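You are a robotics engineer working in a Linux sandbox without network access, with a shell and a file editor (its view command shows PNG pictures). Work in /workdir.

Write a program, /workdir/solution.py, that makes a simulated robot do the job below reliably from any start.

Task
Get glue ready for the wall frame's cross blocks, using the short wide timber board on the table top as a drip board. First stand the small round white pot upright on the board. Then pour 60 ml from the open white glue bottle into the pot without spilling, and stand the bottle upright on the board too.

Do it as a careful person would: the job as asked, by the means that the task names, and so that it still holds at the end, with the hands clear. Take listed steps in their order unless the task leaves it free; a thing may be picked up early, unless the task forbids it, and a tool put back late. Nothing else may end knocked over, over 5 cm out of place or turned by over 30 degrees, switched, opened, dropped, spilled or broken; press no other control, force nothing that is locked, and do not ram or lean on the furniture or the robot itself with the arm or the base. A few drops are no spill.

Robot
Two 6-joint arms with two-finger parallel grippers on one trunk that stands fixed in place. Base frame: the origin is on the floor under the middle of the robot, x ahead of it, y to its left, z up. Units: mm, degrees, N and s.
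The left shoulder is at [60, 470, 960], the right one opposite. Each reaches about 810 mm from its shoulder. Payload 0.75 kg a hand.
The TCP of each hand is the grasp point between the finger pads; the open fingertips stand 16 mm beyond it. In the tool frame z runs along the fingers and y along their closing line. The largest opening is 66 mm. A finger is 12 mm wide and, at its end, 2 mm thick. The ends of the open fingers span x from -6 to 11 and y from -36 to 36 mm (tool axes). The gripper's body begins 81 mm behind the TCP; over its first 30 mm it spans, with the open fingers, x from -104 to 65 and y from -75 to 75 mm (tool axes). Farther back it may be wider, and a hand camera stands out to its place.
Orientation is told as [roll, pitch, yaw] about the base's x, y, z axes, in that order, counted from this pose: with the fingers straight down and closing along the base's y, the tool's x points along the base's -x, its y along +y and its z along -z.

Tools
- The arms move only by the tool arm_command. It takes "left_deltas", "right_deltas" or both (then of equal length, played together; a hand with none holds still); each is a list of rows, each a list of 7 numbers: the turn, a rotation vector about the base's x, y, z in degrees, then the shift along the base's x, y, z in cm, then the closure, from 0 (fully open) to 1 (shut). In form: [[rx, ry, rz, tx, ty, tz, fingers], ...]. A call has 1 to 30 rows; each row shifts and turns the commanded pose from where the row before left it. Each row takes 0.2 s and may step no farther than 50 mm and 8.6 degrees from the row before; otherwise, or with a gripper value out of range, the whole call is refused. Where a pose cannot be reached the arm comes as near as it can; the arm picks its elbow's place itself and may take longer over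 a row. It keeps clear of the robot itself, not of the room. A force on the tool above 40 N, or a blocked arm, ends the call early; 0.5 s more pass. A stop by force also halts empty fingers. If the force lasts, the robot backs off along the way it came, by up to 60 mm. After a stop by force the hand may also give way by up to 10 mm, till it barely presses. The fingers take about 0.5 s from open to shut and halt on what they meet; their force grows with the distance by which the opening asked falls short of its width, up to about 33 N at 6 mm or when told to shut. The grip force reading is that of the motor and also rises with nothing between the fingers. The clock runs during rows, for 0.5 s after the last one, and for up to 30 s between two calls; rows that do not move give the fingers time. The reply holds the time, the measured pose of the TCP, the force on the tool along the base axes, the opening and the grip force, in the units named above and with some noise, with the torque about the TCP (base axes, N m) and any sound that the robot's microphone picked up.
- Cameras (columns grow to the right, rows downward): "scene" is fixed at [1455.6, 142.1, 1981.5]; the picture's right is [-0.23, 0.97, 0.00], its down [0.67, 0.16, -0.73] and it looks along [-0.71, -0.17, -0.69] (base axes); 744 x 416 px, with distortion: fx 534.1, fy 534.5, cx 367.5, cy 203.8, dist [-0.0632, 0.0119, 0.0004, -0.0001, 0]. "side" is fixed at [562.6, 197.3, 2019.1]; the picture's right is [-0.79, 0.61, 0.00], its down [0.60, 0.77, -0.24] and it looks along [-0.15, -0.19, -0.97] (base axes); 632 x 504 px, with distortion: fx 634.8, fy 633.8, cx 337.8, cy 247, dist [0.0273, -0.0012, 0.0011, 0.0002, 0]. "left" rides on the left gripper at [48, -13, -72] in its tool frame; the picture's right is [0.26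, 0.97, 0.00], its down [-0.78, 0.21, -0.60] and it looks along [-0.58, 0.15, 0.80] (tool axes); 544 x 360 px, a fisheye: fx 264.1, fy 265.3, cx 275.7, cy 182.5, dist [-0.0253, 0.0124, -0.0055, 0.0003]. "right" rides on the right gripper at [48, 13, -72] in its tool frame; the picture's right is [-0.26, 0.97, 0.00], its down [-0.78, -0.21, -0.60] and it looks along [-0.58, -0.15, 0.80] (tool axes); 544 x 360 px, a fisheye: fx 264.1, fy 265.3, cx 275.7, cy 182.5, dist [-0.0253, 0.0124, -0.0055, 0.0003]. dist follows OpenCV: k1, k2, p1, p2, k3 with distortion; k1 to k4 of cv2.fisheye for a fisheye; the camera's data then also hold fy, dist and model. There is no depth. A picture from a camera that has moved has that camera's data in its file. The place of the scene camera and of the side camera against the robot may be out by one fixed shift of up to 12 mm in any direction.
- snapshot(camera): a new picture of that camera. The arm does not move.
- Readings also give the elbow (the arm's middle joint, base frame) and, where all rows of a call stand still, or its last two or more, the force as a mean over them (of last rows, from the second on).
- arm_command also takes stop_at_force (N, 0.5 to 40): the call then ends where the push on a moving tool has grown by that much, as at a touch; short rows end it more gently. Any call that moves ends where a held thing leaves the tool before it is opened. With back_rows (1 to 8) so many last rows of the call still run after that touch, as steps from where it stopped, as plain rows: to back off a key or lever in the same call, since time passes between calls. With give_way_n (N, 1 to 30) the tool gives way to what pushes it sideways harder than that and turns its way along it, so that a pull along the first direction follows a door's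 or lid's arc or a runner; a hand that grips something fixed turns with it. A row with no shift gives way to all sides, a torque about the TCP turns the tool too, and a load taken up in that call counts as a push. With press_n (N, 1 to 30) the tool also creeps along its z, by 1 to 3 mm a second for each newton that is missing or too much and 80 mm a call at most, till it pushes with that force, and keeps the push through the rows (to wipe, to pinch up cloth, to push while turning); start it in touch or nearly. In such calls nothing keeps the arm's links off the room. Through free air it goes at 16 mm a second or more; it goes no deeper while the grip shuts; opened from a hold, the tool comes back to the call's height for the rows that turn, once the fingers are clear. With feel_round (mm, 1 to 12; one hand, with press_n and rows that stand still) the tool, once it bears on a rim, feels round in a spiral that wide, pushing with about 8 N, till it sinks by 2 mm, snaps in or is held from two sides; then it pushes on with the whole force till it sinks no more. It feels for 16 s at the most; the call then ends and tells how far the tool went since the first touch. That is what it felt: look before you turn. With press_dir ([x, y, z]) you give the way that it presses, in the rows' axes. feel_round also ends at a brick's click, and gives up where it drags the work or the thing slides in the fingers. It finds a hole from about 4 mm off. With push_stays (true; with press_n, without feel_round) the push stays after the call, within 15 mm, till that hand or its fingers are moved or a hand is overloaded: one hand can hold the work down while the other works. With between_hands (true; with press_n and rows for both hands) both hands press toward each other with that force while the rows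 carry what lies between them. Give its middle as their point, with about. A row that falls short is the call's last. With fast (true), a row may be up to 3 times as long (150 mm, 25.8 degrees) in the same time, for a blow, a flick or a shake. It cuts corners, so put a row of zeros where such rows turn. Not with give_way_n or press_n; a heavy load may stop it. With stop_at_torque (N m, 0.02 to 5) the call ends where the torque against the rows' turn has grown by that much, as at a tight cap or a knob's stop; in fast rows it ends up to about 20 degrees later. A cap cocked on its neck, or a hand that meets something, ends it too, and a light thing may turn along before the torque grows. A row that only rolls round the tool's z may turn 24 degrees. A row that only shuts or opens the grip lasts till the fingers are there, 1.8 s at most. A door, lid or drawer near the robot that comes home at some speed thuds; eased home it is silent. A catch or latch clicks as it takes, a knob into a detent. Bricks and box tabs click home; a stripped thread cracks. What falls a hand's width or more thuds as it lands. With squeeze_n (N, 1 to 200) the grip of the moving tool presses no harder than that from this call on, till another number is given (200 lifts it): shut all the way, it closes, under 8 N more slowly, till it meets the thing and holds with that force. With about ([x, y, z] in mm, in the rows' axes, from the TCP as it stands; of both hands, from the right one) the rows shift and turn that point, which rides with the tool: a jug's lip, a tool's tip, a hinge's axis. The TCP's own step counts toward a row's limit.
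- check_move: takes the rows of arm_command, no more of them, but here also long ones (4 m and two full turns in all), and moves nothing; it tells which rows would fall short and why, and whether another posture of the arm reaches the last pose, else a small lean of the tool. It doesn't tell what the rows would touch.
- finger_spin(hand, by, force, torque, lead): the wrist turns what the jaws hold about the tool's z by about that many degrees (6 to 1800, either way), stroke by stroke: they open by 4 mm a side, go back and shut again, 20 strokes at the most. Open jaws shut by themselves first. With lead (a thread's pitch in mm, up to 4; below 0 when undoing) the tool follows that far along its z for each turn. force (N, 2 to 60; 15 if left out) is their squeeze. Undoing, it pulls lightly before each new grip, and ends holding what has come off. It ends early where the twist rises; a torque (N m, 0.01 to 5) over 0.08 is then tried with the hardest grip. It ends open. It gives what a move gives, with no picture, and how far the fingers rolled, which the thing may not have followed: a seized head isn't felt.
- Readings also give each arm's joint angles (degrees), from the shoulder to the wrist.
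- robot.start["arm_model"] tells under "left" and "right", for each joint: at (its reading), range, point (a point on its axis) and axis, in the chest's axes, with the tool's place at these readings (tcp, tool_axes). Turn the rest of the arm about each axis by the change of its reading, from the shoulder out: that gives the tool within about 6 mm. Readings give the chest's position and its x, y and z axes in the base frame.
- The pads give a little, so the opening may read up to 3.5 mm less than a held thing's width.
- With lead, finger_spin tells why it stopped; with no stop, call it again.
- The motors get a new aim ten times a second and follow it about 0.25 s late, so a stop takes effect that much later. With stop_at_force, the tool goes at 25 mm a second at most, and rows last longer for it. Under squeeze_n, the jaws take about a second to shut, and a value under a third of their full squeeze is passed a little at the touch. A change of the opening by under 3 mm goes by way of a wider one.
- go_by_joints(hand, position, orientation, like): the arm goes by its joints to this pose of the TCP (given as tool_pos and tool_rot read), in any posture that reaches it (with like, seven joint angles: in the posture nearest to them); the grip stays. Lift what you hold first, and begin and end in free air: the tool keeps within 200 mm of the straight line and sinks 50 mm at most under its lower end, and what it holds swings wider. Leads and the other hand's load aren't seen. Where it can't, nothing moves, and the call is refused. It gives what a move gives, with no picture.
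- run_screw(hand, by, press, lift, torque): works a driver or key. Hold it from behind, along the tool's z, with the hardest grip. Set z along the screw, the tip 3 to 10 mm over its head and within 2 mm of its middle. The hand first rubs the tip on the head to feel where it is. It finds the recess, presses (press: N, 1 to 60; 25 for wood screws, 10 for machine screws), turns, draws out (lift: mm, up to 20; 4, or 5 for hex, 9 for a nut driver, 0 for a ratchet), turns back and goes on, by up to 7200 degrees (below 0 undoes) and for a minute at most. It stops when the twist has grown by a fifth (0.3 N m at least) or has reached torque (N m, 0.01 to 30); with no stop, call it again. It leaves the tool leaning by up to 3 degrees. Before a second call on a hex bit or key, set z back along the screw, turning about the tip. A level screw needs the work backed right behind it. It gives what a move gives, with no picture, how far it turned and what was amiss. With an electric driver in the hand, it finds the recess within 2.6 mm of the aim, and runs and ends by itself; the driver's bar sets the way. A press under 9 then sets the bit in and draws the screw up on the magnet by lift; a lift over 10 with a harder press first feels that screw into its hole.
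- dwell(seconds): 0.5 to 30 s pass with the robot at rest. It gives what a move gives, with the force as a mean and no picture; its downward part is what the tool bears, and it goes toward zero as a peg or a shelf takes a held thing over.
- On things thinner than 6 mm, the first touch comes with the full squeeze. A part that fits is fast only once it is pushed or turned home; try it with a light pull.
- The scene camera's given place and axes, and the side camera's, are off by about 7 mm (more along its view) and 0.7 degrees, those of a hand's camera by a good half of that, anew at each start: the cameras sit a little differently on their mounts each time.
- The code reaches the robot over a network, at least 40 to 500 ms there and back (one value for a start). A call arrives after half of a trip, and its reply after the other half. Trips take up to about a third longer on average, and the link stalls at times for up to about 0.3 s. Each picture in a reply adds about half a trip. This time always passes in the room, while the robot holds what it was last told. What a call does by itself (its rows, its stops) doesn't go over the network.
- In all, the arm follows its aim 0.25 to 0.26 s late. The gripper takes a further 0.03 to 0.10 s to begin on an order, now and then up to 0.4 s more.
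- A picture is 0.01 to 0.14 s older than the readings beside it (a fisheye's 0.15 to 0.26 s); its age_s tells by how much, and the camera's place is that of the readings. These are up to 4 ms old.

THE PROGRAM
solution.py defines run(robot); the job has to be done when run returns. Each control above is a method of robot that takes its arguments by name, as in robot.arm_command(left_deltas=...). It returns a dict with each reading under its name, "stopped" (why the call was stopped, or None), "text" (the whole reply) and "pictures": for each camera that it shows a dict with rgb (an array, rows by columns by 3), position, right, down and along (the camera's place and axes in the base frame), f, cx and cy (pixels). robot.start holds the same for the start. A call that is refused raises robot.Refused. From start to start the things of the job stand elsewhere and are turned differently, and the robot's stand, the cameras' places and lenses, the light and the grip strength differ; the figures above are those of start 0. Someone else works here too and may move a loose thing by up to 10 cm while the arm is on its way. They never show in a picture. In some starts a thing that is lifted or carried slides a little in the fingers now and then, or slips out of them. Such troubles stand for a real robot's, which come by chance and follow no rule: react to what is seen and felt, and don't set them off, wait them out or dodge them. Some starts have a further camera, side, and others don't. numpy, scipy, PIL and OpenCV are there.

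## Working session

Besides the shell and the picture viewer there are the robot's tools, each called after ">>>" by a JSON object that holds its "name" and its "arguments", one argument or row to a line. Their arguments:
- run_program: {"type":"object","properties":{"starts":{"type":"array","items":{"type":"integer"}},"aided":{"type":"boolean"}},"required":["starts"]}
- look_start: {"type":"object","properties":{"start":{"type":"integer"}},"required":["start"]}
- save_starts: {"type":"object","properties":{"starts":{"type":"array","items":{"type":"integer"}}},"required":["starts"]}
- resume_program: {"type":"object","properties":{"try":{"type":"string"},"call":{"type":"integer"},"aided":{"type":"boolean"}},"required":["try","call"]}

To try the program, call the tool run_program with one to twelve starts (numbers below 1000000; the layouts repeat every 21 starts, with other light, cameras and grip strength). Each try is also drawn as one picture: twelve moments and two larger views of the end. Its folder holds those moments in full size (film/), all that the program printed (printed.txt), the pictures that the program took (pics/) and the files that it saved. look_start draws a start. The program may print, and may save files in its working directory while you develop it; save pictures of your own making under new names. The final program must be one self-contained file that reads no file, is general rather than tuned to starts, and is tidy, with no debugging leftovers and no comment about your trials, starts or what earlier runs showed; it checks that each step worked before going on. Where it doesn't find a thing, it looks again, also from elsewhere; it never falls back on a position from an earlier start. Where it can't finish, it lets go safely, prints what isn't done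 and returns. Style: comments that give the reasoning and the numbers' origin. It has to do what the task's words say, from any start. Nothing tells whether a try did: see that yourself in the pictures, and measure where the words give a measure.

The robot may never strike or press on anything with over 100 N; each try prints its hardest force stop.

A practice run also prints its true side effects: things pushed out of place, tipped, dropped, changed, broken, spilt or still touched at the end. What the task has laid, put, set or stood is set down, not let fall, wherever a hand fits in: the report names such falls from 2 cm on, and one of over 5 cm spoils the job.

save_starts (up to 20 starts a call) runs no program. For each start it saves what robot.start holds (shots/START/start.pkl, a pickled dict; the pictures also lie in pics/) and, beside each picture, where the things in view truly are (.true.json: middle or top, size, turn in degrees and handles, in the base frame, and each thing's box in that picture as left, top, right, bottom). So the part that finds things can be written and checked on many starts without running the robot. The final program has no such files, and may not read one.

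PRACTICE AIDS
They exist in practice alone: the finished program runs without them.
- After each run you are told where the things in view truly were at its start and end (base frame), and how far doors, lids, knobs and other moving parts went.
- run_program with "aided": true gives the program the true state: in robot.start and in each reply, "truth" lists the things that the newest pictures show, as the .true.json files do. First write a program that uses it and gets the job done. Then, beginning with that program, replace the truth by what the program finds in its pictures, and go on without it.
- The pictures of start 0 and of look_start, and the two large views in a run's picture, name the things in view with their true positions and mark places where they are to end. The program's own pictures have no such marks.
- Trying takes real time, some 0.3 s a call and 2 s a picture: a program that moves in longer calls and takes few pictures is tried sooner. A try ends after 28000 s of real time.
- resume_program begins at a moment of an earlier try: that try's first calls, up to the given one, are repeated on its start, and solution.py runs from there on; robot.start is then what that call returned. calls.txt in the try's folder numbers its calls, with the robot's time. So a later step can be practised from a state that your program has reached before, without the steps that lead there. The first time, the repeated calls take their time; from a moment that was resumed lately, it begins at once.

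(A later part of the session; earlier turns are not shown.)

```bash
cd /workdir; cat dev/src/b_vision.py
```

```text
# ---------------------------------------------------------------- pictures

# Kinds of contour: the thing is paler or yellower than what lies behind it, any step, a thin bright or dark line.
PALE, YELLOW, STEP, BRIGHT_LINE, DARK_LINE = range(5)


class View:
    """A picture with its camera. Colours are kept as logarithms of ratios, so that light and colour cast cancel."""

    def __init__(self, picture, pivot=None):
        self.lens = picture
        self.eye = np.array(picture["position"], float)
        self.axes = np.array([picture["right"], picture["down"], picture["along"]], float)
        self.in_hand = pivot is not None
        self.pivot = pivot if self.in_hand else self.eye
        self.size = np.array(picture["rgb"].shape[1::-1])
        # Adding 6 grey levels keeps the grain of dark parts from blowing up in the ratios.
        r, g, b = cv2.split(cv2.GaussianBlur(picture["rgb"].astype(np.float32), (0, 0), 0.6) + 6.0)
        grey = (r + g + b) / 3
        self.layers = np.log(np.dstack([grey, (r + g) / (2 * b), r / g]))
        self.smooth = cv2.GaussianBlur(self.layers, (0, 0), 0.8)
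        # The robot is nearly black. Wide black patches and their borders tell nothing about the things.
        dark = (grey < 0.36 * np.percentile(grey, 90)).astype(np.uint8)
        dark = cv2.morphologyEx(dark, cv2.MORPH_OPEN, np.ones((6, 6), np.uint8))
        self.free = 1.0 - cv2.dilate(dark, np.ones((7, 7), np.uint8)).astype(np.float32)

    def level(self, tilt):
        """Take out the tilt that upright things show in this picture: it is the error of the hand's reading."""
        self.eye = self.pivot + (self.eye - self.pivot) @ tilt
        self.axes = self.axes @ tilt

    def project(self, points):
        x, y, z = np.moveaxis((points - self.eye) @ self.axes.T, -1, 0)
        lens, k = self.lens, self.lens["dist"]
        if lens["model"] == "fisheye":
            r = np.hypot(x, y) + 1e-9
            t = np.minimum(np.arctan2(r, z), 1.5)
            scale = t * (1 + t**2 * (k[0] + t**2 * (k[1] + t**2 * (k[2] + t**2 * k[3])))) / r
            u, v = x * scale, y * scale
        else:
            x, y = x / np.maximum(z, 1.0), y / np.maximum(z, 1.0)
            r2 = np.minimum(x * x + y * y, 2.0)
            scale = 1 + r2 * (k[0] + r2 * (k[1] + r2 * k[4]))
            u = x * scale + 2 * k[2] * x * y + k[3] * (r2 + 2 * x * x)
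            v = y * scale + k[2] * (r2 + 2 * y * y) + 2 * k[3] * x * y
        return np.stack([lens["cx"] + lens["f"] * u, lens["cy"] + lens["fy"] * v], -1)

    @staticmethod
    def sample(image, uv):
        rows = uv.reshape(len(uv), -1, 2).astype(np.float32)
        values = cv2.remap(image, rows, None, cv2.INTER_LINEAR, borderMode=cv2.BORDER_REPLICATE)
        return values.reshape(uv.shape[:-1] + image.shape[2:])

    def seen(self, uv):
        return self.sample(self.free, uv) * np.all((uv > 2) & (uv < self.size - 3), -1)

    def contrast(self, uv, normal, kinds):
        """Strength of the given kind of contour at each pixel; the normals point out of the thing."""
        step = self.sample(self.layers, uv + normal) - self.sample(self.layers, uv - normal)
        light, yellow, red = np.moveaxis(step, -1, 0)
        # Shadows change the light but not the colour, so light counts for less.
        sided = np.where(kinds == PALE, yellow, -yellow) + 0.15 * np.abs(light)
        strength = np.where(kinds == STEP, np.sqrt(0.3 * light**2 + yellow**2 + 2 * red**2), sided)
        if np.any(kinds >= BRIGHT_LINE):
            here, a, b = (self.sample(self.layers, uv + k * normal)[..., 0] for k in (0, 2, -2))
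            line = np.where(kinds == BRIGHT_LINE, 1, -1) * (here - (a + b) / 2) - 0.25 * np.abs(a - b)
            strength = np.where(kinds >= BRIGHT_LINE, line, strength)
        return np.maximum(strength, 0.0) * self.seen(uv)


# ---------------------------------------------------------------- the things' outlines

def oval(half_axes, z, count=64):
    t = np.arange(count) * 2 * np.pi / count
    return np.column_stack([np.stack([np.cos(t), np.sin(t)], -1) * half_axes, np.full(count, z)])


class Sight:
    """Outlines of convex solids as seen from an eye; everything is in the thing's own frame."""

    def __init__(self, eye, middle):
        along = unit(middle - eye)
        right = unit(np.cross(along, [0.01, 0.02, 1.0]))
        self.eye, self.axes = eye, np.array([right, np.cross(along, right), along])

    def flat(self, points):
        d = (points - self.eye) @ self.axes.T
        return (1000 * d[:, :2] / np.maximum(d[:, 2:], 1.0)).astype(np.float32)

    def outline(self, solid, count):
        """Evenly spaced points round the silhouette, and their tangents."""
        uv = self.flat(solid)
        order = cv2.convexHull(uv, returnPoints=False)[:, 0]
        order = np.append(order, order[0])
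        run = np.append(0, np.cumsum(norm(np.diff(uv[order], axis=0))))
        at = (np.arange(count) + 0.5) * run[-1] / count
        i = np.searchsorted(run, at) - 1
        edge = solid[order[i + 1]] - solid[order[i]]
        return solid[order[i]] + ((at - run[i]) / (run[i + 1] - run[i]))[:, None] * edge, unit(edge)

    def beside(self, points, solid):
        """Which points lie outside the silhouette of a solid."""
        hull = cv2.convexHull(self.flat(solid))
        return np.array([cv2.pointPolygonTest(hull, (float(u), float(v)), False) < 0 for u, v in self.flat(points)])


def joined(*parts):
    """One contour (points, tangents, kinds) from parts given as (outline, which points to keep, kind)."""
    pieces = [(points[keep], tangents[keep], np.full(len(points), kind)[keep]) for (points, tangents), keep, kind in parts]
    return [np.concatenate(column) for column in zip(*pieces)]


def pot_solid():
    return np.vstack([oval(POT_RIM, POT_HEIGHT), oval(POT_FOOT, 0.0)])


def bottle_solid():
    return np.vstack([oval(BOTTLE_HALF, 0.0), oval(BOTTLE_HALF, SHOULDER_Z), oval(NECK_HALF, NECK_Z)])


def board_solid():
    return np.array(list(itertools.product((-0.5, 0.5), (-0.5, 0.5), (0.0, 1.0)))) * BOARD_SIZE


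def pot_contour(eye):
    sight = Sight(eye, UP * POT_HEIGHT / 2)
    whole = sight.outline(pot_solid(), 72)
    rim = sight.outline(oval(POT_RIM - POT_WALL / 2, POT_HEIGHT), 72)
    # The outer wall takes the wood's colour by reflection, so only the top is reliably paler than the wood.
    top = whole[0][:, 2] > POT_HEIGHT - 1
    near = rim[0] @ (unit(eye) * FLAT) > 5
    return joined((whole, top, PALE), (whole, ~top, STEP), (rim, near, BRIGHT_LINE))


def bottle_contour(eye):
    sight = Sight(eye, UP * MOUTH_Z / 2)
    body, neck = bottle_solid(), np.vstack([oval(NECK_HALF, NECK_Z), oval(NECK_HALF, MOUTH_Z)])
    collar = oval(COLLAR_RADIUS, COLLAR_Z)
    wide, narrow, band = sight.outline(body, 100), sight.outline(neck, 36), sight.outline(collar, 36)
    parts = [(wide, sight.beside(wide[0], np.vstack([neck, collar])), STEP),
             (narrow, sight.beside(narrow[0], np.vstack([body, collar])), STEP),
             (band, band[0] @ (eye * FLAT) > 0, DARK_LINE)]
    if eye[2] > MOUTH_Z + 20:
        parts.append((sight.outline(oval(NECK_HALF - 0.5, MOUTH_Z), 36), slice(None), BRIGHT_LINE))
    return joined(*parts)


def board_contour(eye):
    sight, solid = Sight(eye, UP * BOARD_SIZE[2] / 2), board_solid()
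    whole, top = sight.outline(solid, 100), sight.outline(solid[1::2], 100)
    inner = ~sight.beside(top[0] * [1.03, 1.05, 1.0], solid)
    return joined((whole, slice(None), YELLOW), (top, inner, STEP))


# hue: 1 if yellower than the bench, -1 if paler. yaws, pitch: steps of the search, fine enough for fit() to take over.
# grip_widths: what the opening reads with the thing in the fingers.
Thing = namedtuple("Thing", "name solid contour hue yaws pitch grip_widths")
POT = Thing("pot", pot_solid(), pot_contour, -1, (0,), 8, (1.0, 12.0))
BOTTLE = Thing("bottle", bottle_solid(), bottle_contour, -1, (0, 45, 90, 135), 8, (33.0, 58.0))
BOARD = Thing("board", board_solid(), board_contour, 1, tuple(range(0, 180, 10)), 16, None)

# foot, axes: the thing's pose. tilt: the turn about the view's pivot by which it appears displaced.
# quality: the share of its contour that lies on a clear edge.
Fit = namedtuple("Fit", "foot axes tilt quality")


# ---------------------------------------------------------------- finding the things

def contour_pixels(view, thing, foot, axes):
    """The contour of a thing at a pose: its points in the thing's frame, pixels, outward normals and kinds."""
    points, tangents, kinds = thing.contour((view.eye - foot) @ axes)
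    uv = view.project(foot + points @ axes.T)
    along = unit(view.project(foot + (points + 0.5 * tangents) @ axes.T) - uv + 1e-9)
    return points, uv, along[:, ::-1] * [1, -1], kinds


def nearest_edges(view, uv, normal, kinds, reach):
    """For each contour pixel, how far along its normal the likeliest edge lies, and a weight for that edge."""
    s = np.arange(-2 * reach - 1, 2 * reach + 1.01, 0.5)
    strength = view.contrast(uv + s[:, None, None] * normal, normal, kinds)
    inner = strength[1:-1]
    # The wood's grain makes steps of up to about 0.06; true contours make 0.1 and more.
    worth = (inner / (inner + 0.12))**2 * np.exp(-0.5 * (s[1:-1, None] / reach)**2)
    worth *= (inner >= strength[:-2]) & (inner >= strength[2:])
    i, j = worth.argmax(0) + 1, np.arange(len(uv))
    a, b, c = strength[i - 1, j], strength[i, j], strength[i + 1, j]
    offset = s[i] + 0.25 * np.clip((a - c) / np.minimum(a - 2 * b + c, -1e-6), -1, 1)
    return offset, (b / (b + 0.06))**2 * (worth.max(0) > 0) * view.seen(uv)


def fit(view, thing, foot, axes, slack, pivot=None, start=None):
    """Fit a thing's contour to the picture, by robust least squares over a shrinking reach.

    The unknowns are its shift (x, y, z), a tilt (about x, y) about the pivot, and a turn about its own axis.
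    slack holds their expected sizes, start a first guess of them.
    """
    pivot = view.pivot if pivot is None else pivot
    slack = np.array(slack, float)
    x = np.zeros(6) if start is None else np.array(start, float)

    def apparent(x):
        tilt = turn([x[3], x[4], 0.0])
        return pivot + tilt @ (foot + x[:3] - pivot), tilt @ axes @ about_z(x[5])

    for reach in (4, 3, 3, 2, 2, 1.5, 1, 1, 1):
        points, uv, normal, kinds = contour_pixels(view, thing, *apparent(x))
        offset, weight = nearest_edges(view, uv, normal, kinds, reach)
        nudged = (apparent(x + dx) for dx in 0.05 * np.eye(6))
        J = np.stack([np.sum((view.project(p + points @ R.T) - uv) * normal, -1) / 0.05 for p, R in nudged], -1)
        step = np.zeros(6)
        for _ in range(4):
            w = weight / (reach**2 + 4 * (offset - J @ step)**2)
            step = np.linalg.solve(J.T @ (J * w[:, None]) + np.diag(slack**-2), J.T @ (w * offset) - x / slack**2)
        x += step
    # A contour that is mostly hidden must not pass on the strength of the little that shows.
    quality = np.sum(weight * np.exp(-0.5 * (offset - J @ step)**2)) / max(view.seen(uv).sum(), 0.6 * len(uv))
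    return Fit(foot + x[:3], axes @ about_z(x[5]), turn([x[3], x[4], 0.0]), quality)


def standing_slack(view):
    """A fixed camera's errors go into the thing's place; a hand is read up to 6 degrees and some mm off."""
    return (25, 25, 5, 4, 4, 25) if view.in_hand else (15, 15, 0.01, 0.01, 0.01, 25)


def shown(view, found):
    """The pose at which a fitted thing appears in the view."""
    return view.pivot + found.tilt @ (found.foot - view.pivot), found.tilt @ found.axes


def patch_scores(view, thing, feet, axes):
    """How well a patch of the thing's outline and hue stands out (-1 to 1) with its foot at each of feet."""
    eye, middle = (view.eye - feet.mean(0)) @ axes, UP * thing.solid[:, 2].max() / 2
    rim, tangent = Sight(eye, middle).outline(thing.solid, 32)
    out = unit(np.cross(tangent, rim - eye))
    out *= thing.pitch * np.sign(np.sum(out * (rim - middle), -1, keepdims=True))
    uv = view.project(feet[:, None, None] + np.array([rim + out, rim - out, (rim + middle) / 2]) @ axes.T)
    around, *within = np.moveaxis(view.sample(view.smooth, uv), 1, 0)
    steps = [thing.hue * (part - around)[..., 1] for part in within]
    if thing.hue < 0:       # against the grey floor a white thing differs in light alone
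        steps = [step + 0.2 * np.maximum((part - around)[..., 0], 0) for step, part in zip(steps, within)]
    seen = view.seen(uv).min(1)
    # The things differ from the bench by about 0.2 in hue.
    return np.sum(np.tanh(np.minimum(*steps) / 0.12) * seen, -1) / np.maximum(seen.sum(-1), 0.8 * len(rim))


def search(view, thing, centre, span, count=4):
    """The likeliest places of a thing that stands within span (x, y) of centre, as (merit, Fit), best first."""
    cell = 96       # within such a cell the outline hardly changes its shape
    steps = np.arange(0, cell, thing.pitch) - cell / 2
    offsets = np.stack(grid(steps, steps, [0]), -1)
    patches = []
    for x, y in zip(*grid(*(np.arange(cell / 2 - half, half, cell) for half in span))):
        feet = centre + [x, y, 0] + offsets
        for axes in about_z(np.array(thing.yaws, float)):
            scores = patch_scores(view, thing, feet, axes)
            patches.append((scores.max(), feet[scores.argmax()], axes))
    tried, found = [], []
    for _, foot, axes in sorted(patches, key=lambda patch: -patch[0]):
        if len(tried) < count and all(norm(foot - other) > 40 for other in tried):
            tried.append(foot)
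            turns = thing.yaws if thing is BOTTLE else (0,)     # a patch tells little about the oval's yaw
            best = max((fit(view, thing, foot, axes @ about_z(a), standing_slack(view)) for a in turns),
                       key=lambda f: f.quality)
            if thing is BOARD:      # its long edges leave the patch loose along them
                best = track(view, thing, best.foot * FLAT + foot * UP, best.axes, standing_slack(view))
            p, R = shown(view, best)
            found.append((best.quality * patch_scores(view, thing, p[None], R)[0], best))
    return sorted(found, key=lambda entry: -entry[0])


def track(view, thing, foot, axes, slack, pivot=None):
    """Fit a thing whose pose is known to about 20 mm: slide its contour over the picture first, then fit."""
    _, uv, normal, kinds = contour_pixels(view, thing, foot, axes)
    middle = foot + axes[:, 2] * thing.solid[:, 2].max() / 2
    pixels_per_mm = np.stack([view.project(middle + e) - view.project(middle) for e in np.eye(3)], -1)
    # 10 mm for the place, and 5 degrees for the camera's aim.
    radius = view.lens["f"] * (10 / norm(middle - view.eye) + (0.09 if view.in_hand else 0.01))
    slides = np.stack(grid(*[np.arange(-radius, radius, 2.0)] * 2), -1)
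    strength = view.contrast(uv + slides[:, None], 1.5 * normal, kinds)
    score = np.mean(strength / (strength + 0.1), 1)
    fits = []
    for _ in range(3):
        slide = slides[score.argmax()]
        score[norm(slides - slide) < 8] = 0
        start = np.append(np.linalg.lstsq(pixels_per_mm, slide, rcond=1e-2)[0], [0, 0, 0])
        fits.append(fit(view, thing, foot, axes, slack, pivot, start))
    return max(fits, key=lambda f: f.quality)


def pot_inside(z):
    """Radius of the pot's inner wall at a height over its foot."""
    return POT_FOOT + (POT_RIM - POT_FOOT) * z / POT_HEIGHT - POT_WALL


def glue_volume(view, foot):
    """Millilitres in the pot that stands at foot, from where the cream glue meets its white far wall."""
    toward = heading(bearing(foot - view.eye) + np.linspace(-60, 60, 41))
    # Each track runs from the middle of the floor to the wall, and up it. Negative heights stand for the floor.
    height = np.arange(-25.0, POT_HEIGHT - 3, 0.25)
    z = np.maximum(height, POT_FLOOR)
    radius = pot_inside(z) + np.minimum(height - POT_FLOOR, 0)
    uv = view.project(foot + toward[:, None] * radius[:, None] + z[:, None] * UP)
    hue = view.sample(view.layers, uv)[..., 1]
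    hue -= np.median(hue[:, height > POT_HEIGHT - 10])
    glue = np.percentile(hue, 90)
    if glue < 0.1:          # glue is about 0.25 yellower than the wall
        return 0.0
    # The edge is where the most glue lies below and the least above.
    edge = np.median(height[np.cumsum(hue - glue / 2, axis=1).argmax(1)])
    if edge < POT_FLOOR:    # a puddle that has not reached the wall: too little to measure
        return 1.0
    low, high = pot_inside(POT_FLOOR), pot_inside(edge)
    return max(math.pi * (edge - POT_FLOOR) * (low**2 + low * high + high**2) / 3000, 1.0)
```

```bash
cd /workdir; cat dev/src/c_arm.py
```

```text
# ---------------------------------------------------------------- the arms

# From the robot's arm model. Joints here are: azimuth, lean of the upper arm, bend of the elbow (0 is straight),
# and the wrist's swivel, bend and roll.
UPPER_ARM, FOREARM, WRIST_TO_TCP, ELBOW_OFFSET = 305.7, 300.0, 200.0, 11.25
FULL_OPENING = 66.0
CRUISE_Z = BENCH_Z + 270        # the gripper's body hangs up to 100 mm under the TCP, and the bottle is 168 tall
# A joint that reverses stays put until its command has crossed a band of friction. These widths are a little under
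# those measured, so that making up for them does not overshoot.
FRICTION_BAND = np.array([0.3, 2.1, 1.0, 0.7, 0.7, 0.7])
FINGERS_DOWN = np.diag([-1.0, 1.0, -1.0])       # the pose from which the readings count the tool's turn

# foot, axes: the thing's pose in the tool's frame. error: where the other hand's camera sees the TCP, less its reading.
Held = namedtuple("Held", "thing foot axes error")


class Arm:
    """One arm and its gripper, moved along straight lines with the joints' friction made up for."""

    def __init__(self, robot, side):
        self.robot, self.side = robot, side
        self.inward = 1 if side == "right" else -1      # the way to turn toward the robot's middle
        self.shoulder = np.array(robot.start["chest position"]) + [60.0, -470.0 * self.inward, 0.0]
        self.read(robot.start)
        self.command = self.joints.copy()
        self.in_band = np.zeros(6)      # where each command lies in its friction band, from -1 to 1
        self.closure = 0.0
        self.held = None

    # Kinematics. All of these take stacks of poses as well.

    def pose_at(self, q):
        upper, fore = np.radians(q[..., 1]), np.radians(q[..., 1] + q[..., 2])
        out = UPPER_ARM * np.sin(upper) + FOREARM * np.sin(fore)
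        up = UPPER_ARM * np.cos(upper) + FOREARM * np.cos(fore)
        R = about_z(q[..., 0]) @ about_y(q[..., 1] + q[..., 2]) @ about_z(q[..., 3]) @ about_y(q[..., 4]) @ about_z(q[..., 5])
        return self.shoulder + heading(q[..., 0]) * out[..., None] + UP * up[..., None] + WRIST_TO_TCP * R[..., 2], R

    def wrist(self, p, R):
        return p - WRIST_TO_TCP * R[..., 2] - self.shoulder

    def arm_joints(self, p, R):
        w = self.wrist(p, R)
        bend = np.arccos(np.clip((norm(w)**2 - UPPER_ARM**2 - FOREARM**2) / (2 * UPPER_ARM * FOREARM), -1.0, 1.0))
        sag = np.arctan2(FOREARM * np.sin(bend), UPPER_ARM + FOREARM * np.cos(bend))
        return np.stack([bearing(w), lean(unit(w)) - np.degrees(sag), np.degrees(bend)], -1)

    def solve(self, p, R, swivel):
        """The joints for a pose. Of the wrist's two postures, the one whose swivel is nearer to the given one."""
        q = self.arm_joints(p, R)
        M = np.swapaxes(about_z(q[..., 0]) @ about_y(q[..., 1] + q[..., 2]), -1, -2) @ R
        way = np.where(np.abs(wrap(bearing(M[..., 2]) - swivel)) <= 90, 1.0, -1.0)[..., None]
        wrist = [bearing(way * M[..., 2]), way[..., 0] * lean(M[..., 2]), bearing(way * M[..., 2, :] * [-1, 1, 0])]
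        return np.concatenate([q, np.stack(wrist, -1)], -1)

    def radial(self, p):
        return bearing(p - self.shoulder)

    def strain(self, p, R, swivel):
        """Cost of a pose for the arm; about 1 is still harmless."""
        q, stretch = self.solve(p, R, swivel), norm(self.wrist(p, R))
        swivel, bend, roll = np.moveaxis(np.abs(q[..., 3:]), -1, 0)
        # Near the full 606 mm the joints' friction reads as a great force on the tool and stops the arm.
        # With the wrist stretched, a small turn of the tool can ask half a turn of its joints.
        return (over(stretch, 555, 20) + over(stretch, 590, 2) + over(stretch, 260, -30) + over(q[..., 1], 72, 4)
                + over(swivel, 150, 10) + over(bend, 90, 8) + over(bend, 15, -3) + over(roll, 160, 5))

    # Readings and commands.

    def read(self, reply):
        self.p = np.array(reply[self.side + "_tool_pos"])
        self.R = Rotation.from_euler("xyz", reply[self.side + "_tool_rot"], degrees=True).as_matrix() @ FINGERS_DOWN
        self.width = reply[self.side + "_gripper_width"]
        # The pose tells the arm's joints more finely than their readings do, but not those of a stretched wrist.
        wrist = np.array(reply[self.side + "_joint angles"][4:]) * [self.inward, 1, self.inward]
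        self.joints = np.append(self.arm_joints(self.p, self.R), wrist)

    def settle(self, reply, command):
        """Take in the reply to a command. Tells whether the arm got to its end."""
        lag = self.command - self.joints
        before = self.joints  # DEV
        self.read(reply)
        done = not reply["stopped"] and "out of reach" not in reply["text"]
        if done:
            self.in_band = np.clip(self.in_band + 2 * (command - self.joints - lag) / FRICTION_BAND, -1, 1)
            self.command = command
        else:       # the rest of the command is dropped
            note("STOP", self.side, reply["stopped"], self.p, reply[self.side + "_contact_force"], self.joints)  # DEV
            self.command, self.in_band = self.joints.copy(), np.zeros(6)
        trace("play", self.side, before, self.joints, self.command, self.in_band, reply, bool(self.held))  # DEV
        if self.held and self.width < self.held.thing.grip_widths[0]:
            name, self.held = self.held.thing.name, None
            raise Trouble(f"the {name} slipped out of the fingers")
        return done

    def play(self, commands):
        """Run through joint commands as rows of arm_command."""
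        commands = np.vstack([self.command, commands])
        p, R = self.pose_at(commands)
        # A row may step 50 mm and 8.6 degrees.
        size = np.maximum(norm(np.diff(p, axis=0)) / 45, norm(turn_of(R[1:] @ np.swapaxes(R[:-1], 1, 2))) / 8)
        steps = [np.linspace(a, b, max(math.ceil(n), 1) + 1)[1:] for a, b, n in zip(commands, commands[1:], size)]
        commands = np.vstack([self.command, *steps])
        for first in range(0, len(commands) - 1, 30):
            part = commands[first:first + 31]
            p, R = self.pose_at(part)
            rows = np.column_stack([turn_of(R[1:] @ np.swapaxes(R[:-1], 1, 2)), np.diff(p, axis=0) / 10,
                                    np.full(len(part) - 1, self.closure)])
            if not self.settle(self.robot.arm_command(**{self.side + "_deltas": rows.tolist()}), part[-1]):
                return False
        return True

    def hop(self, command):
        """Go to a joint command by the joints. Unlike rows this passes a stretched wrist, and it sets the command anew."""
        p, R = self.pose_at(command)
        like = np.insert(command + [0, -ELBOW_OFFSET, ELBOW_OFFSET, 0, 0, 0], 2, 0.0)
        like[::2] *= self.inward
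        rpy = Rotation.from_matrix(R @ FINGERS_DOWN).as_euler("xyz", degrees=True)
        try:
            reply = self.robot.go_by_joints(hand=self.side, position=p.tolist(), orientation=rpy.tolist(), like=like.tolist())
        except self.robot.Refused as refusal:
            raise Trouble(f"the {self.side} arm cannot go there: {refusal}") from refusal
        return self.settle(reply, command)

    def follow(self, path):
        """Lead the joints along a path. Each one that reverses gets its command led across its friction band."""
        commands, in_band, last = [], self.in_band, self.joints
        for q in path:
            # The command crosses by four times the wanted move, so that a tiny move cannot throw a joint far.
            in_band, last = np.clip(in_band + 8 * (q - last) / FRICTION_BAND, -1, 1), q
            commands.append(self.command + q - self.joints + (in_band - self.in_band) * FRICTION_BAND / 2)
        bends = np.array([self.command[4]] + [command[4] for command in commands])
        stretched = (np.minimum(np.abs(bends[1:]), np.abs(bends[:-1])) < 6) | (bends[1:] * bends[:-1] < 0)
        for by_joints, group in itertools.groupby(zip(stretched, commands), key=lambda pair: pair[0]):
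            part = [command for _, command in group]
            if not (self.hop(part[-1]) if by_joints else self.play(part)):
                return False
        return True

    def path_to(self, p, R, swivel, speed):
        """Joints that take the TCP along a straight line, easing in and out, while the wrist's joints turn evenly."""
        goal = self.solve(p, R, swivel)
        if np.any(np.abs(goal[3:]) > [174, 104, 174]) or norm(self.wrist(p, R)) > 601:
            raise Trouble(f"the {self.side} arm cannot reach the place")
        # A row takes 0.2 s. At 100 mm/s the joints turn by up to 6 degrees a row.
        rows = max(norm(p - self.p) / 0.2, np.abs(goal - self.joints).max() / 0.06) / speed
        t = np.linspace(0, 1, math.ceil(rows) + 2)[1:, None]
        share = (t + t * t * (3 - 2 * t)) / 2
        path = self.joints + share * (goal - self.joints)
        for _ in range(10):
            path[:, :3] += 0.6 * (self.arm_joints(self.p + share * (p - self.p), self.pose_at(path)[1]) - path[:, :3])
        return path

    def move(self, p, R, swivel=None, speed=90.0, within=8.0):
        """Go to a pose at about speed (mm/s), and correct until the reading is within so many mm of it."""
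        stops = 0
        for _ in range(5):
            if not self.follow(self.path_to(p, R, self.joints[3] if swivel is None else swivel, speed)):
                stops, speed = stops + 1, speed * 0.6       # the joints' friction alone can cause a stop now and then
                if stops == 3:
                    raise Trouble(f"something stops the {self.side} arm")
            elif norm(p - self.p) < within and norm(turn_of(R @ self.R.T)) < max(within / 2, 2):
                return
            elif np.abs(self.command - self.joints).max() > 6:      # twice what friction and load explain
                self.play([self.joints])
                raise Trouble(f"the {self.side} hand has run into something")
        note("miss", self.side, p - self.p, turn_of(R @ self.R.T))  # DEV
        if norm(p - self.p) > within + 10:
            raise Trouble(f"the {self.side} arm does not get to its place")

    def shift(self, by, **options):
        self.move(self.p + by, self.R, **options)

    def raised(self, p, R, z):
        """The point at height z over p, drawn in toward the shoulder as far as an easy reach asks."""
        p = p + UP * max(z - p[2], 0)
        while norm(self.wrist(p, R)) > 560 and norm(self.wrist(p, R) * FLAT) > 50:
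            p = p - 5 * unit(self.wrist(p, R) * FLAT)
        return p

    def travel(self, p, R, swivel, within=8.0):
        """Take the empty hand to a pose by way of the cruising height, where it does all its turning."""
        if norm(p - self.p) > 70 or norm(turn_of(R @ self.R.T)) > 30:
            if self.p[2] < CRUISE_Z - 30:
                self.move(self.raised(self.p, self.R, CRUISE_Z), self.R, speed=140, within=30)
            if p[2] < CRUISE_Z - 10:
                self.move(self.raised(p, R, CRUISE_Z), R, swivel, speed=140, within=30)
        self.move(p, R, swivel, speed=120, within=within)

    def park(self):
        """Fingers down, in front of the own shoulder and short of the bench."""
        self.travel(self.shoulder + [240.0, 0.0, 210.0], tool_axes(0.0, 90.0), 0.0, within=30)

    def roll(self, angle, per_row):
        """Turn the last joint alone, so that the others stay where friction holds them."""
        steps = np.linspace(0, angle, math.ceil(abs(angle) / per_row) + 1)[1:]
        return self.follow(self.joints + np.outer(steps, np.eye(6)[5]))

    def open_to(self, width):
        """Set the fingers and give them time to get there."""
        self.closure, self.held = 1 - width / FULL_OPENING, None
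        self.play([self.command] * 2)

    def view(self):
        return View(self.robot.snapshot(camera=self.side)["pictures"][self.side], self.p)

    # Holding a thing.

    def grip(self, thing, foot, axes):
        """Shut on a thing that has this pose in the tool's frame."""
        self.open_to(0)
        note("width", self.width)  # DEV
        if not thing.grip_widths[0] < self.width < thing.grip_widths[1]:
            raise Trouble(f"the fingers did not close on the {thing.name}")
        self.held = Held(thing, foot, axes, np.zeros(3))

    def carried(self):
        """The pose of the held thing."""
        return self.p + self.held.error + self.R @ self.held.foot, self.R @ self.held.axes

    def carry(self, foot, R, swivel=None, **options):
        """Bring the held thing's foot to a point, with the tool at R."""
        self.move(foot - self.held.error - R @ self.held.foot, R, swivel, **options)

    def touch_down(self, gap):
        """Lower the held thing, which hangs about gap over its support, until the hand stops sinking."""
        line, R, lowest = self.p.copy(), self.R, self.p[2] - gap - 25
        self.move(line - UP * max(gap - 14, 4), R, speed=50)
        stalls, free_lag = 0, self.command - self.joints
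        while stalls < 2:
            z = self.p[2]
            if z < lowest:
                raise Trouble(f"there is nothing under the {self.held.thing.name} to stand it on")
            line[2] = z - 5
            if not self.follow([self.solve(line, R, self.joints[3])]):
                break
            stalls = stalls + 1 if z - self.p[2] < 1.5 else 0
            if z - self.p[2] > 3.5:
                free_lag = self.command - self.joints
            trace("sink", self.p[2] - lowest - 25, self.command - self.joints)  # DEV
        note("touch at", self.p[2] - lowest - 25, self.command - self.joints - free_lag)  # DEV
        # Take back the push that has built up, or the hand would drop as it lets go.
        self.play([self.joints + free_lag])
```

```bash
cd /workdir; cat dev/src/d_plan.py
```

```text
# ---------------------------------------------------------------- planning

# The gripper's body as given, and the wrist behind it, as points in the tool's frame.
HAND = np.vstack([np.stack(grid(np.linspace(-104, 65, 7), np.linspace(-75, 75, 7), (-81, -111)), -1),
                  oval(45.0, -160.0, 8), oval(45.0, -200.0, 8)])
RIM_GRIP_Z = POT_HEIGHT - 9         # the pads are wholly under the rim, the fingertips well over the floor
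BODY_GRIP_Z = 96.0                  # high on the bottle's straight part: the hand's body then clears bench and board
# Wrist postures. The bottle's arm keeps its wrist hinged sideways, which leaves the last joint room to pour.
HINGED_DOWN, HINGED_SIDEWAYS = 0.0, 70.0


def crowding(p, R, places):
    """Cost of the hand's body coming within 20 mm of the bench or of the boxes round the things at places."""
    points = p[..., None, :] + HAND @ np.swapaxes(R, -1, -2)
    gap = points[..., 2] - BENCH_Z
    for thing, foot, axes in places:
        gap = np.minimum(gap, np.max(np.abs((points - foot) @ axes) - thing.solid.max(0), -1))
    return over(gap.min(-1), 20, -6)


def board_margin(board, points):
    """How far inside the board's edges the points lie."""
    foot, axes = board
    return np.min(BOARD_SIZE[:2] / 2 - np.abs((points - foot) @ axes)[..., :2], -1)


def board_spots(board, radius, pitch):
    """Places on the board for a foot of that radius, and what it costs to be near an edge there."""
    foot, axes = board
    spots = foot + np.stack(grid(np.arange(-105, 106, pitch), np.arange(-30, 31, pitch), [BOARD_SIZE[2]]), -1) @ axes.T
    spare = board_margin(board, spots) - radius
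    keep = spare >= 7       # things are set down to within about that much
    return spots[keep], over(spare[keep], 33, -10) + over(spare[keep], 14, -4)


def choose_pot_spot(board, pot_arm, bottle_arm):
    """A place that both arms reach and that leaves room for the bottle. The limits are their easy level reaches."""
    spots, cost = board_spots(board, POT_FOOT, 7.5)
    others, other_cost = board_spots(board, BOTTLE_HALF.mean(), 7.5)
    cost += over(norm((spots - pot_arm.shoulder) * FLAT), 680, 22) + over(norm((spots - bottle_arm.shoulder) * FLAT), 700, 22)
    other_cost += over(norm((others - bottle_arm.shoulder) * FLAT), 715, 22)
    cost += np.min(other_cost + over(norm(spots[:, None] - others), 125, -18), 1)
    return spots[np.argmin(cost + norm(spots - board[0]) / 1000)]


def rim_grip(foot, azimuth, down, side):
    """The pose that pinches the pot's wall on its left (side 1) or right (-1), one finger inside and one outside."""
    radius = pot_inside(RIM_GRIP_Z) + POT_WALL / 2
    # A flat finger crosses the rim well behind its tip; moving it forward centres what lies inside.
    forward = np.asarray(np.maximum(55.0 - down, 0) / 5)[..., None]
    p = foot + UP * RIM_GRIP_Z + heading(azimuth + 90 * side) * radius + heading(azimuth) * forward
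    return p, tool_axes(azimuth, down)


def plan_rim_grip(arm, foot, down, side, places):
    """Cost and azimuth of the best pinch on a pot at foot."""
    turns = np.arange(-40.0, 41, 5)
    pose = rim_grip(foot, arm.radial(foot) + turns, down, side)
    cost = arm.strain(*pose, HINGED_DOWN) + crowding(*pose, places) + (turns / 40)**2
    return cost.min(), arm.radial(foot) + turns[cost.argmin()]


def plan_pot_grip(arm, foot, spot, places):
    """The pitch and side that suit both picking the pot up and standing it on spot. Steep is best, flat reaches far."""
    def cost(grip):
        return sum(plan_rim_grip(arm, at, *grip, places)[0] for at in (foot, spot)) + over(grip[0], 55, -20)

    return min(itertools.product(range(25, 61, 5), (-1, 1)), key=cost)


def pour_pose(rim, mouth, axis, azimuth, down, roll):
    """The tool's pose at a roll, for a bottle whose mouth and axis are given in the tool's frame.

    Drips fall straight down and a full stream lands 20 mm ahead, so the mouth stays 10 mm short of the middle
    of the rim. It comes down as the bottle tips, at the rate that a pure roll gives, to 36 mm over the rim.
    """
    R = tool_axes(azimuth, down, roll)
    along = R @ axis
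    tilt = lean(along)
    foot_clear = MOUTH_Z * along[..., 2] + BOTTLE_HALF[1] * norm(along * FLAT) + 22 - POT_HEIGHT
    height = np.maximum(36 + 1.15 * np.maximum(93 - tilt, 0), foot_clear)
    return rim - 10 * unit(along * FLAT) + UP * height[..., None] - R @ mouth, R


def plan_pour(arm, pot_foot, grip_down, places):
    """Cost, azimuth and pitch of the tool for pouring. The tool points left of the pot and tips to its right."""
    axis = tool_axes(0.0, grip_down)[2]
    turns, down = grid(np.arange(15, 51, 5), np.arange(5, 31, 5))
    azimuth, cost = arm.radial(pot_foot) + turns, ((down - grip_down) / 15)**2 + ((turns - 28) / 20)**2
    for roll in (70.0, 100.0):
        pose = pour_pose(pot_foot + UP * POT_HEIGHT, axis * (MOUTH_Z - BODY_GRIP_Z), axis, azimuth, down, roll)
        cost += (arm.strain(*pose, HINGED_SIDEWAYS) + crowding(*pose, places)) / 2
    return cost.min(), azimuth[cost.argmin()], down[cost.argmin()]


def plan_bottle_spot(arm, board, pot_foot, grip_down, places):
    """Cost, place and the tool's azimuth for standing the bottle on the board."""
    spots, spot_cost = board_spots(board, BOTTLE_HALF.mean(), 7.5)
    spot_cost += over(norm((spots - pot_foot) * FLAT), 125, -18) + over(norm((spots - pot_foot) * FLAT), 92, -3)
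    best = []
    for turned in range(-30, 31, 6):
        azimuth = arm.radial(spots) + turned
        pose = spots + UP * BODY_GRIP_Z, tool_axes(azimuth, grip_down)
        cost = spot_cost + arm.strain(*pose, HINGED_SIDEWAYS) + crowding(*pose, places) + ((turned - 20) / 40)**2
        best.append((cost.min(), cost.argmin(), azimuth[cost.argmin()]))
    cost, index, azimuth = min(best)
    return cost, spots[index], azimuth


def plan_bottle_grip(arm, bottle, board, pot_foot, places):
    """Azimuth and pitch for gripping the bottle across its narrow way, with a view to pouring and standing it."""
    foot, axes = bottle
    end, skew = grid((0, 180), np.arange(-35, 36, 5))
    azimuth, best = bearing(axes[:, 0]) + end + skew, []
    for down in (5.0, 10.0, 15.0, 20.0, 25.0):
        p, R = foot + UP * BODY_GRIP_Z, tool_axes(azimuth, down)
        # Skewed by 35 degrees the bottle is 52 mm wide, which still leaves 7 mm beside each finger.
        cost = (skew / 18)**2 + over(down, 20, -12) + over(down, 20, 8)
        for back in (0, 55, 110):
            pose = p - heading(azimuth) * back, R
            cost += (arm.strain(*pose, HINGED_SIDEWAYS) + crowding(*pose, places)) / 2
        later = plan_pour(arm, pot_foot, down, places)[0] + plan_bottle_spot(arm, board, pot_foot, down, places)[0]
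        best.append((cost.min() + later, azimuth[cost.argmin()], down))
    note("plan bottle", np.array(min(best)))  # DEV
    return min(best)[1:]


def plan_overlook(arm, target, out, up):
    """A pose, rolled over so that the camera is on top, that looks down on target from out mm away and up mm higher.

    The tool points inward of the target: that gives the wrist room for the half turn and leaves room for the other hand.
    """
    turns, = grid(np.arange(10, 46, 5))
    azimuth = arm.radial(target) + arm.inward * turns
    # The camera looks 37 degrees off the fingers; the target is put a little over the fingertips, between them.
    R = tool_axes(azimuth, np.degrees(np.arctan2(up, out)) - 32, 180.0)
    p = target - heading(azimuth) * out + UP * up - R @ [48.0, 0.0, -72.0]
    best = np.argmin(arm.strain(p, R, 60.0 * arm.inward) + ((turns - 25) / 15)**2)
    return p[best], R[best], 60.0 * arm.inward
```

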